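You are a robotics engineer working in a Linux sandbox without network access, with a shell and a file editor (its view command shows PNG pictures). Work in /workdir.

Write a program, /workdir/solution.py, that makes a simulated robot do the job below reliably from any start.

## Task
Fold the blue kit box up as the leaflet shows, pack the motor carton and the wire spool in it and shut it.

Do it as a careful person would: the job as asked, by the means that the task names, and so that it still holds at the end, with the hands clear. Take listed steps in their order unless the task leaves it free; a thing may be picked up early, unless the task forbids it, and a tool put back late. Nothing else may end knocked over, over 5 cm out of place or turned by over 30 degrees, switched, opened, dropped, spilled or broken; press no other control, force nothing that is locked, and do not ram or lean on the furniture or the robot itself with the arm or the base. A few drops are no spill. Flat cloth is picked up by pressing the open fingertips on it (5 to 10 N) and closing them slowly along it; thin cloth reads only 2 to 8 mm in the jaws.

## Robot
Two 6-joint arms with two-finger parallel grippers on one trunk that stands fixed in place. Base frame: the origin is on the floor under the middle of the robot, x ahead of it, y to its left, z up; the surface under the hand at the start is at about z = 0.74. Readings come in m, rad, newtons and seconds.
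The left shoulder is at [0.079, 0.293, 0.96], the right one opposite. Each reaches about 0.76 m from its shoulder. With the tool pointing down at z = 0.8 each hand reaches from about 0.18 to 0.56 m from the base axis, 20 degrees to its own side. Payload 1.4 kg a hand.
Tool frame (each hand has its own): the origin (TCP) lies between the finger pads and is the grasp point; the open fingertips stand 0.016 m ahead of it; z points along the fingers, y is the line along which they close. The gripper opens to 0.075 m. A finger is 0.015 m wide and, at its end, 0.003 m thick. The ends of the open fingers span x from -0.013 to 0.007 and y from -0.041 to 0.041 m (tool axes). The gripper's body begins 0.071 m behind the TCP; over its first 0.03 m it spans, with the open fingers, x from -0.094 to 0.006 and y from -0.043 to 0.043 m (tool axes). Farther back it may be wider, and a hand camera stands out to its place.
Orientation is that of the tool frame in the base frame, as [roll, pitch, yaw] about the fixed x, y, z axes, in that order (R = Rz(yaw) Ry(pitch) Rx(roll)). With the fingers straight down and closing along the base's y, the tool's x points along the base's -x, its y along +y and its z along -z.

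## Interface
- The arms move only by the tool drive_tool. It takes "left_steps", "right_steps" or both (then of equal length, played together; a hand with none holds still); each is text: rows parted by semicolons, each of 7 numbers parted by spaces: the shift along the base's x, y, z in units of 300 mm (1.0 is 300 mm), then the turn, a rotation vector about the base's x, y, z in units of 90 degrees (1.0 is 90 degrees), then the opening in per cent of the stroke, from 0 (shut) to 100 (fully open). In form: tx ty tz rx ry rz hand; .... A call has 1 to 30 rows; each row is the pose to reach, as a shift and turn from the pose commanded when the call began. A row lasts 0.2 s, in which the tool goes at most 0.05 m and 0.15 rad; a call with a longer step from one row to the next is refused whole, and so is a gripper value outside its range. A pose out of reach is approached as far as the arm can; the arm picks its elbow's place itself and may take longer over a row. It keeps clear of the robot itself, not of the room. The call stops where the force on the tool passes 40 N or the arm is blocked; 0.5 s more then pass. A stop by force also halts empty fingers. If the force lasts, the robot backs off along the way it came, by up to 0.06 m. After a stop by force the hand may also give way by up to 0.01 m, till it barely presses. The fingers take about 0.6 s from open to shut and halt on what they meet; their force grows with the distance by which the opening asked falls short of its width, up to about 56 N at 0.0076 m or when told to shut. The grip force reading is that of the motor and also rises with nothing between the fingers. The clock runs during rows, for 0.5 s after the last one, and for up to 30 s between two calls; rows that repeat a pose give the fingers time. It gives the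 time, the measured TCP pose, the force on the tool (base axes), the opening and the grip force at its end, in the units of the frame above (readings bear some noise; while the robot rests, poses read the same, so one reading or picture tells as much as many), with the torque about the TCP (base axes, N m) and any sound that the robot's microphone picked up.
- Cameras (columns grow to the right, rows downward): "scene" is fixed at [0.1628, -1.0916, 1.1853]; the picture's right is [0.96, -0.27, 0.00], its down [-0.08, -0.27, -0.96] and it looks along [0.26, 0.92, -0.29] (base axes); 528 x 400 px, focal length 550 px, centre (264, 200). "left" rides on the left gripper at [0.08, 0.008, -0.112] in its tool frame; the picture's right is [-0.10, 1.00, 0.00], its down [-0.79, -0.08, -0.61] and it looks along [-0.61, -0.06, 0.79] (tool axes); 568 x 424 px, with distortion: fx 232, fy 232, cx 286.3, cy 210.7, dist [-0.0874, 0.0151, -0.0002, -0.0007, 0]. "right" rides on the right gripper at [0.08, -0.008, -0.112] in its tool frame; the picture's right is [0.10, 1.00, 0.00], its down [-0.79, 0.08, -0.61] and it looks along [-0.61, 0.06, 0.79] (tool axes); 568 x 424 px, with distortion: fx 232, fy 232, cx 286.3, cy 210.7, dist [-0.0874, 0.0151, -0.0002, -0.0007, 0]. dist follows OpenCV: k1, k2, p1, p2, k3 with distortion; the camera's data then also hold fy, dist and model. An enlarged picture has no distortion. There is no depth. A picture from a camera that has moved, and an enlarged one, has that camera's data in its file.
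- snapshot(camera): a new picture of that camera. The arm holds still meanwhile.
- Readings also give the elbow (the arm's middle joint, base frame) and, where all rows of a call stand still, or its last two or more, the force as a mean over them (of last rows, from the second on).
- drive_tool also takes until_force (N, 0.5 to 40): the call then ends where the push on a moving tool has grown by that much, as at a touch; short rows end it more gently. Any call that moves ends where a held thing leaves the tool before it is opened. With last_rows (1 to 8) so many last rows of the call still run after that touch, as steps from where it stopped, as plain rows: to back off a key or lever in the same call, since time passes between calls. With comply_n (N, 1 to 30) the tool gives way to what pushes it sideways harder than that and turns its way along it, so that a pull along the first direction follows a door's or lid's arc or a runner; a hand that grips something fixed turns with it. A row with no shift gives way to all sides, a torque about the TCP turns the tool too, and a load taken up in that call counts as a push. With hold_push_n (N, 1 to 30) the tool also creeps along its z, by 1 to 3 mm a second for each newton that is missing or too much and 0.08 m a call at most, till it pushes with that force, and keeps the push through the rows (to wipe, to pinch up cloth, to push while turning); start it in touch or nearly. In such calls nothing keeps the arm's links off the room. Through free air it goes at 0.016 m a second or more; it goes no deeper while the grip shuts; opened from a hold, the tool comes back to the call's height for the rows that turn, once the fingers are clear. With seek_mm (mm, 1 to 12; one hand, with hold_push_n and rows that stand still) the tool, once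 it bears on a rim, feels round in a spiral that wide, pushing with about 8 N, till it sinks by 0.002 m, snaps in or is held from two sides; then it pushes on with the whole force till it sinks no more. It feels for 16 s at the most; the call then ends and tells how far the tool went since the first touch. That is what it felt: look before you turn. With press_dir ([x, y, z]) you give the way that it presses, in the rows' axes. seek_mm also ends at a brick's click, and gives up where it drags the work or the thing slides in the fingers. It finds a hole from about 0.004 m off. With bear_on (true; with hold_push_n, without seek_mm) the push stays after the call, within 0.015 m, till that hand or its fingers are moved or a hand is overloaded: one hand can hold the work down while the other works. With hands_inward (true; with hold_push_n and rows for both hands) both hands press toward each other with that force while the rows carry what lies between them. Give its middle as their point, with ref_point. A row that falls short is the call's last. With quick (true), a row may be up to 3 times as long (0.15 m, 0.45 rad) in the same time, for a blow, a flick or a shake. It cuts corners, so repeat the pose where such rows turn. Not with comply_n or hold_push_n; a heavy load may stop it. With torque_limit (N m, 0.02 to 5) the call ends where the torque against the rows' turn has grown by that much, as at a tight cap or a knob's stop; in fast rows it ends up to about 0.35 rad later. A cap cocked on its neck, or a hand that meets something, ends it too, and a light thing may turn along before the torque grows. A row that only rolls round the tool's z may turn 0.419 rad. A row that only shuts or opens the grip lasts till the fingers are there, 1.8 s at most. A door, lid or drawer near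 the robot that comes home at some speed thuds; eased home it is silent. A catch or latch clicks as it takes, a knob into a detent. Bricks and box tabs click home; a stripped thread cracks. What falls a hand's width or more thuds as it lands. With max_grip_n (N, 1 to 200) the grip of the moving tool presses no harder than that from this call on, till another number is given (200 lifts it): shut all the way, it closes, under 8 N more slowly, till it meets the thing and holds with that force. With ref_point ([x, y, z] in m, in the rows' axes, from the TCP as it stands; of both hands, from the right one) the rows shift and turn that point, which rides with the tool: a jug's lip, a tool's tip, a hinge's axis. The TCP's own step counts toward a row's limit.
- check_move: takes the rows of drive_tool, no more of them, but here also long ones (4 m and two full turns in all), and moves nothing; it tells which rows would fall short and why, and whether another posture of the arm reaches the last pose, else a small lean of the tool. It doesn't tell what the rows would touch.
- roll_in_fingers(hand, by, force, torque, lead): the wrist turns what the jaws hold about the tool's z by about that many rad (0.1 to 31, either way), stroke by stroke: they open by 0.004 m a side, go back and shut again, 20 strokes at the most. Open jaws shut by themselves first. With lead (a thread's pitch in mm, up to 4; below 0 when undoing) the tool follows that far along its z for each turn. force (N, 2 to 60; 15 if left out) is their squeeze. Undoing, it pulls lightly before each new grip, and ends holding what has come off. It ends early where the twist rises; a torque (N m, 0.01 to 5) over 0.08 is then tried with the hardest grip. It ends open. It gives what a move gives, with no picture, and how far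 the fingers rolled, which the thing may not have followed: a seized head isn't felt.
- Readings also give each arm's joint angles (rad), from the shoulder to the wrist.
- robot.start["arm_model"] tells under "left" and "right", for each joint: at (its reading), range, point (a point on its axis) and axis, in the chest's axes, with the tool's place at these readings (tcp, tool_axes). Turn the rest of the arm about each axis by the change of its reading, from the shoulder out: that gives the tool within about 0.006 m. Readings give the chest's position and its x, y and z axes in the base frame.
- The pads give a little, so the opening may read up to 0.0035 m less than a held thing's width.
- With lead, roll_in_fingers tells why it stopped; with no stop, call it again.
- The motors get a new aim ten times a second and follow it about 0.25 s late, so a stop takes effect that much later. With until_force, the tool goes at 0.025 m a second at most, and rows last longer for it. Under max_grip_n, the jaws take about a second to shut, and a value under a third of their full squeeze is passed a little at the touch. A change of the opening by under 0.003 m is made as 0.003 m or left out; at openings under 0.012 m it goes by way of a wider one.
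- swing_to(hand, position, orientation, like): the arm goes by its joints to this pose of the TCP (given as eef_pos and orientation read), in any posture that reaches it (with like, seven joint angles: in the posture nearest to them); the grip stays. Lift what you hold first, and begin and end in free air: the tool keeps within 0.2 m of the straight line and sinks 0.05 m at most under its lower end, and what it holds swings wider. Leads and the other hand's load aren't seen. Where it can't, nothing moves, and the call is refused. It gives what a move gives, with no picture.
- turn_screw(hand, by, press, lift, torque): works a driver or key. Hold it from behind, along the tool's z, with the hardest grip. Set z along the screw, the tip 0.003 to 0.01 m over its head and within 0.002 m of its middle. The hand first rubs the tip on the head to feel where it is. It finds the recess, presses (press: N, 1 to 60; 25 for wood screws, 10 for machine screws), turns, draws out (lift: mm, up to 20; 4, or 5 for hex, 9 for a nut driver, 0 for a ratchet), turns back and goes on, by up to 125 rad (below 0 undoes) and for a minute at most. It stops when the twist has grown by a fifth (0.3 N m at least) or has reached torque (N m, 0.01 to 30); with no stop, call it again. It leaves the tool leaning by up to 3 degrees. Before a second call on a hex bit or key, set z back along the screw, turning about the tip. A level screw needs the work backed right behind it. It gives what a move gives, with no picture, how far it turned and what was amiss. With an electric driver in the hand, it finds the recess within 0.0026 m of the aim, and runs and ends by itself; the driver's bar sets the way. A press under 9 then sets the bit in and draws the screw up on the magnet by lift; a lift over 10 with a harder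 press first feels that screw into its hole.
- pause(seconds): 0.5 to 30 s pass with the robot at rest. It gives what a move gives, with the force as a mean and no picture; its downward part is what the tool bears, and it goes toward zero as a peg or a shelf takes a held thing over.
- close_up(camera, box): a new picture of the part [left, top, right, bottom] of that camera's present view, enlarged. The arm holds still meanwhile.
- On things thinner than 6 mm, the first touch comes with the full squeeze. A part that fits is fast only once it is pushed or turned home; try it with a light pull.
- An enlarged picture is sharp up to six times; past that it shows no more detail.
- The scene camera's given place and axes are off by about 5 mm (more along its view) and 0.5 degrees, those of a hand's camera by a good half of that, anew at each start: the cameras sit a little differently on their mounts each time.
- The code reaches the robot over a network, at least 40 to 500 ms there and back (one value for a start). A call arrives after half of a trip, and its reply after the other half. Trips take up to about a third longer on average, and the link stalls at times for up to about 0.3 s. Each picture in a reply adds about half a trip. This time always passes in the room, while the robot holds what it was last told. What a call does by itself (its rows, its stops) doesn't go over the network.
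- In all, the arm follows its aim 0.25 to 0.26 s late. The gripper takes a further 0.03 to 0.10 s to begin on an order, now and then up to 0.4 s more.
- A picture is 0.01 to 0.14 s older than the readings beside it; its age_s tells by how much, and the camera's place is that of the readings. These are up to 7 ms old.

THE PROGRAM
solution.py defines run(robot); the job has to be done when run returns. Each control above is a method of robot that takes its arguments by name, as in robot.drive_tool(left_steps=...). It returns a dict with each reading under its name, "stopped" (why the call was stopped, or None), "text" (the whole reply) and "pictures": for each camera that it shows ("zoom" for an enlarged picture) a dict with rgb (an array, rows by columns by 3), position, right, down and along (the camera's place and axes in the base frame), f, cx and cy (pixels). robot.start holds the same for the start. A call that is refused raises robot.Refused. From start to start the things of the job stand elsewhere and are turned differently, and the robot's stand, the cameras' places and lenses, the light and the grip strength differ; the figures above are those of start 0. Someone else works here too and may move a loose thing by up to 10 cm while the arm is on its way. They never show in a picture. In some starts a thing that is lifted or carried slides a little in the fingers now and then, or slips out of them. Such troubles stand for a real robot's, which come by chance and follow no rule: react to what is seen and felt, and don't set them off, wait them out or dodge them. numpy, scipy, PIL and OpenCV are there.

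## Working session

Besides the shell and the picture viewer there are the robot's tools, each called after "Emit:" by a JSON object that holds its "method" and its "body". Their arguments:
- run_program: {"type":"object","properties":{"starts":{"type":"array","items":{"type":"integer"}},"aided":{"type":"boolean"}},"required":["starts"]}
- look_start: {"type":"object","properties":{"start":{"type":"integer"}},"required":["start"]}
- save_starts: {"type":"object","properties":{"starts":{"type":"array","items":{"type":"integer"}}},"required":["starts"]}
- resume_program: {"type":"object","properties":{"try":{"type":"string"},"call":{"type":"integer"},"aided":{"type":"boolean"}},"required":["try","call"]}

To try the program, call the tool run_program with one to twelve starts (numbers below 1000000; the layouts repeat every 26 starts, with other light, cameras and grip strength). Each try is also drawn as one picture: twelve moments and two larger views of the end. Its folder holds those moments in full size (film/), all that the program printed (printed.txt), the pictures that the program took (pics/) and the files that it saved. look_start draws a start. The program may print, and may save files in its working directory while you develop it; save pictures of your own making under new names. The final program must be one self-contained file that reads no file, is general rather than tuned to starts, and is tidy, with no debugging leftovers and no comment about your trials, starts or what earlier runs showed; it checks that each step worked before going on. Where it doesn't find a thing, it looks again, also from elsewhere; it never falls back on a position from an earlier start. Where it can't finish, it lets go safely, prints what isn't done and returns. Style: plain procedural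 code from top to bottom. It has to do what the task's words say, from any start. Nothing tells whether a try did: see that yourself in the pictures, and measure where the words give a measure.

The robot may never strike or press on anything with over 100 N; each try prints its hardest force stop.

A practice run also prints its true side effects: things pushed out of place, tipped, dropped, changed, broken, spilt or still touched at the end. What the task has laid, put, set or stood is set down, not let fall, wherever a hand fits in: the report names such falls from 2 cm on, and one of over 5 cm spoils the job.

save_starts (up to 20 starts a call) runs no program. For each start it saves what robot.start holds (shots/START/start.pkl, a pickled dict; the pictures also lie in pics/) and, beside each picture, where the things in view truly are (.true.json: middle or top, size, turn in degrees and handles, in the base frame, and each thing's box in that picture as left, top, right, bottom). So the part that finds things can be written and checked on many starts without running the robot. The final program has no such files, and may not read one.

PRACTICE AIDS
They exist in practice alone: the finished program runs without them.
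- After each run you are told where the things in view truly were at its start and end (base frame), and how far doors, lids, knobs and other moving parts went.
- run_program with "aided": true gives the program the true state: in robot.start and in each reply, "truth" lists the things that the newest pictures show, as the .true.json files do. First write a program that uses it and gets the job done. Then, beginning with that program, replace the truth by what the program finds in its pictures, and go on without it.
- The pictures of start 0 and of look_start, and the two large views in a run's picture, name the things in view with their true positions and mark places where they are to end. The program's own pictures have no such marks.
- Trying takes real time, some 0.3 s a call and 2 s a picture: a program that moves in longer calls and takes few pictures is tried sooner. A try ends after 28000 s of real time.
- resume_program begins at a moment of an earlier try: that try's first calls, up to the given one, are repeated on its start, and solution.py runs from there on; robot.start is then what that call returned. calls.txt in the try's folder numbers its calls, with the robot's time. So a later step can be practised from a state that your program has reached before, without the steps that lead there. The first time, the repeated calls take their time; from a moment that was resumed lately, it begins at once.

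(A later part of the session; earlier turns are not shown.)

View /tmp/m.png

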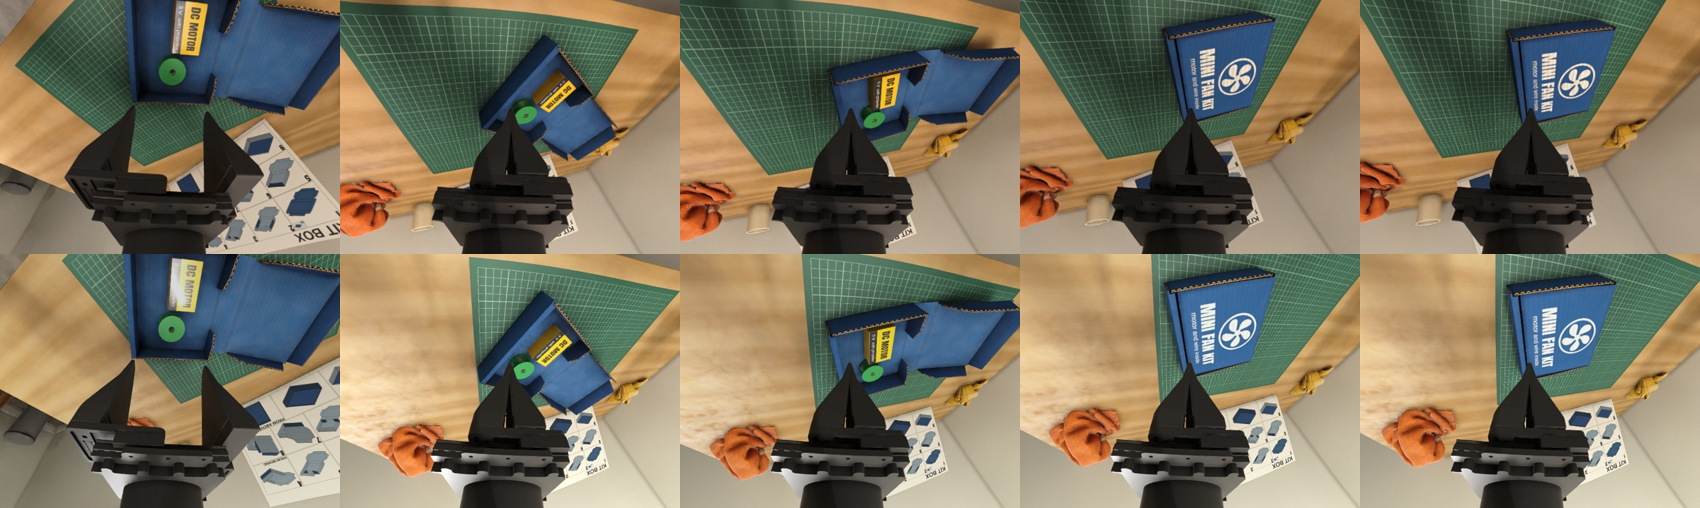

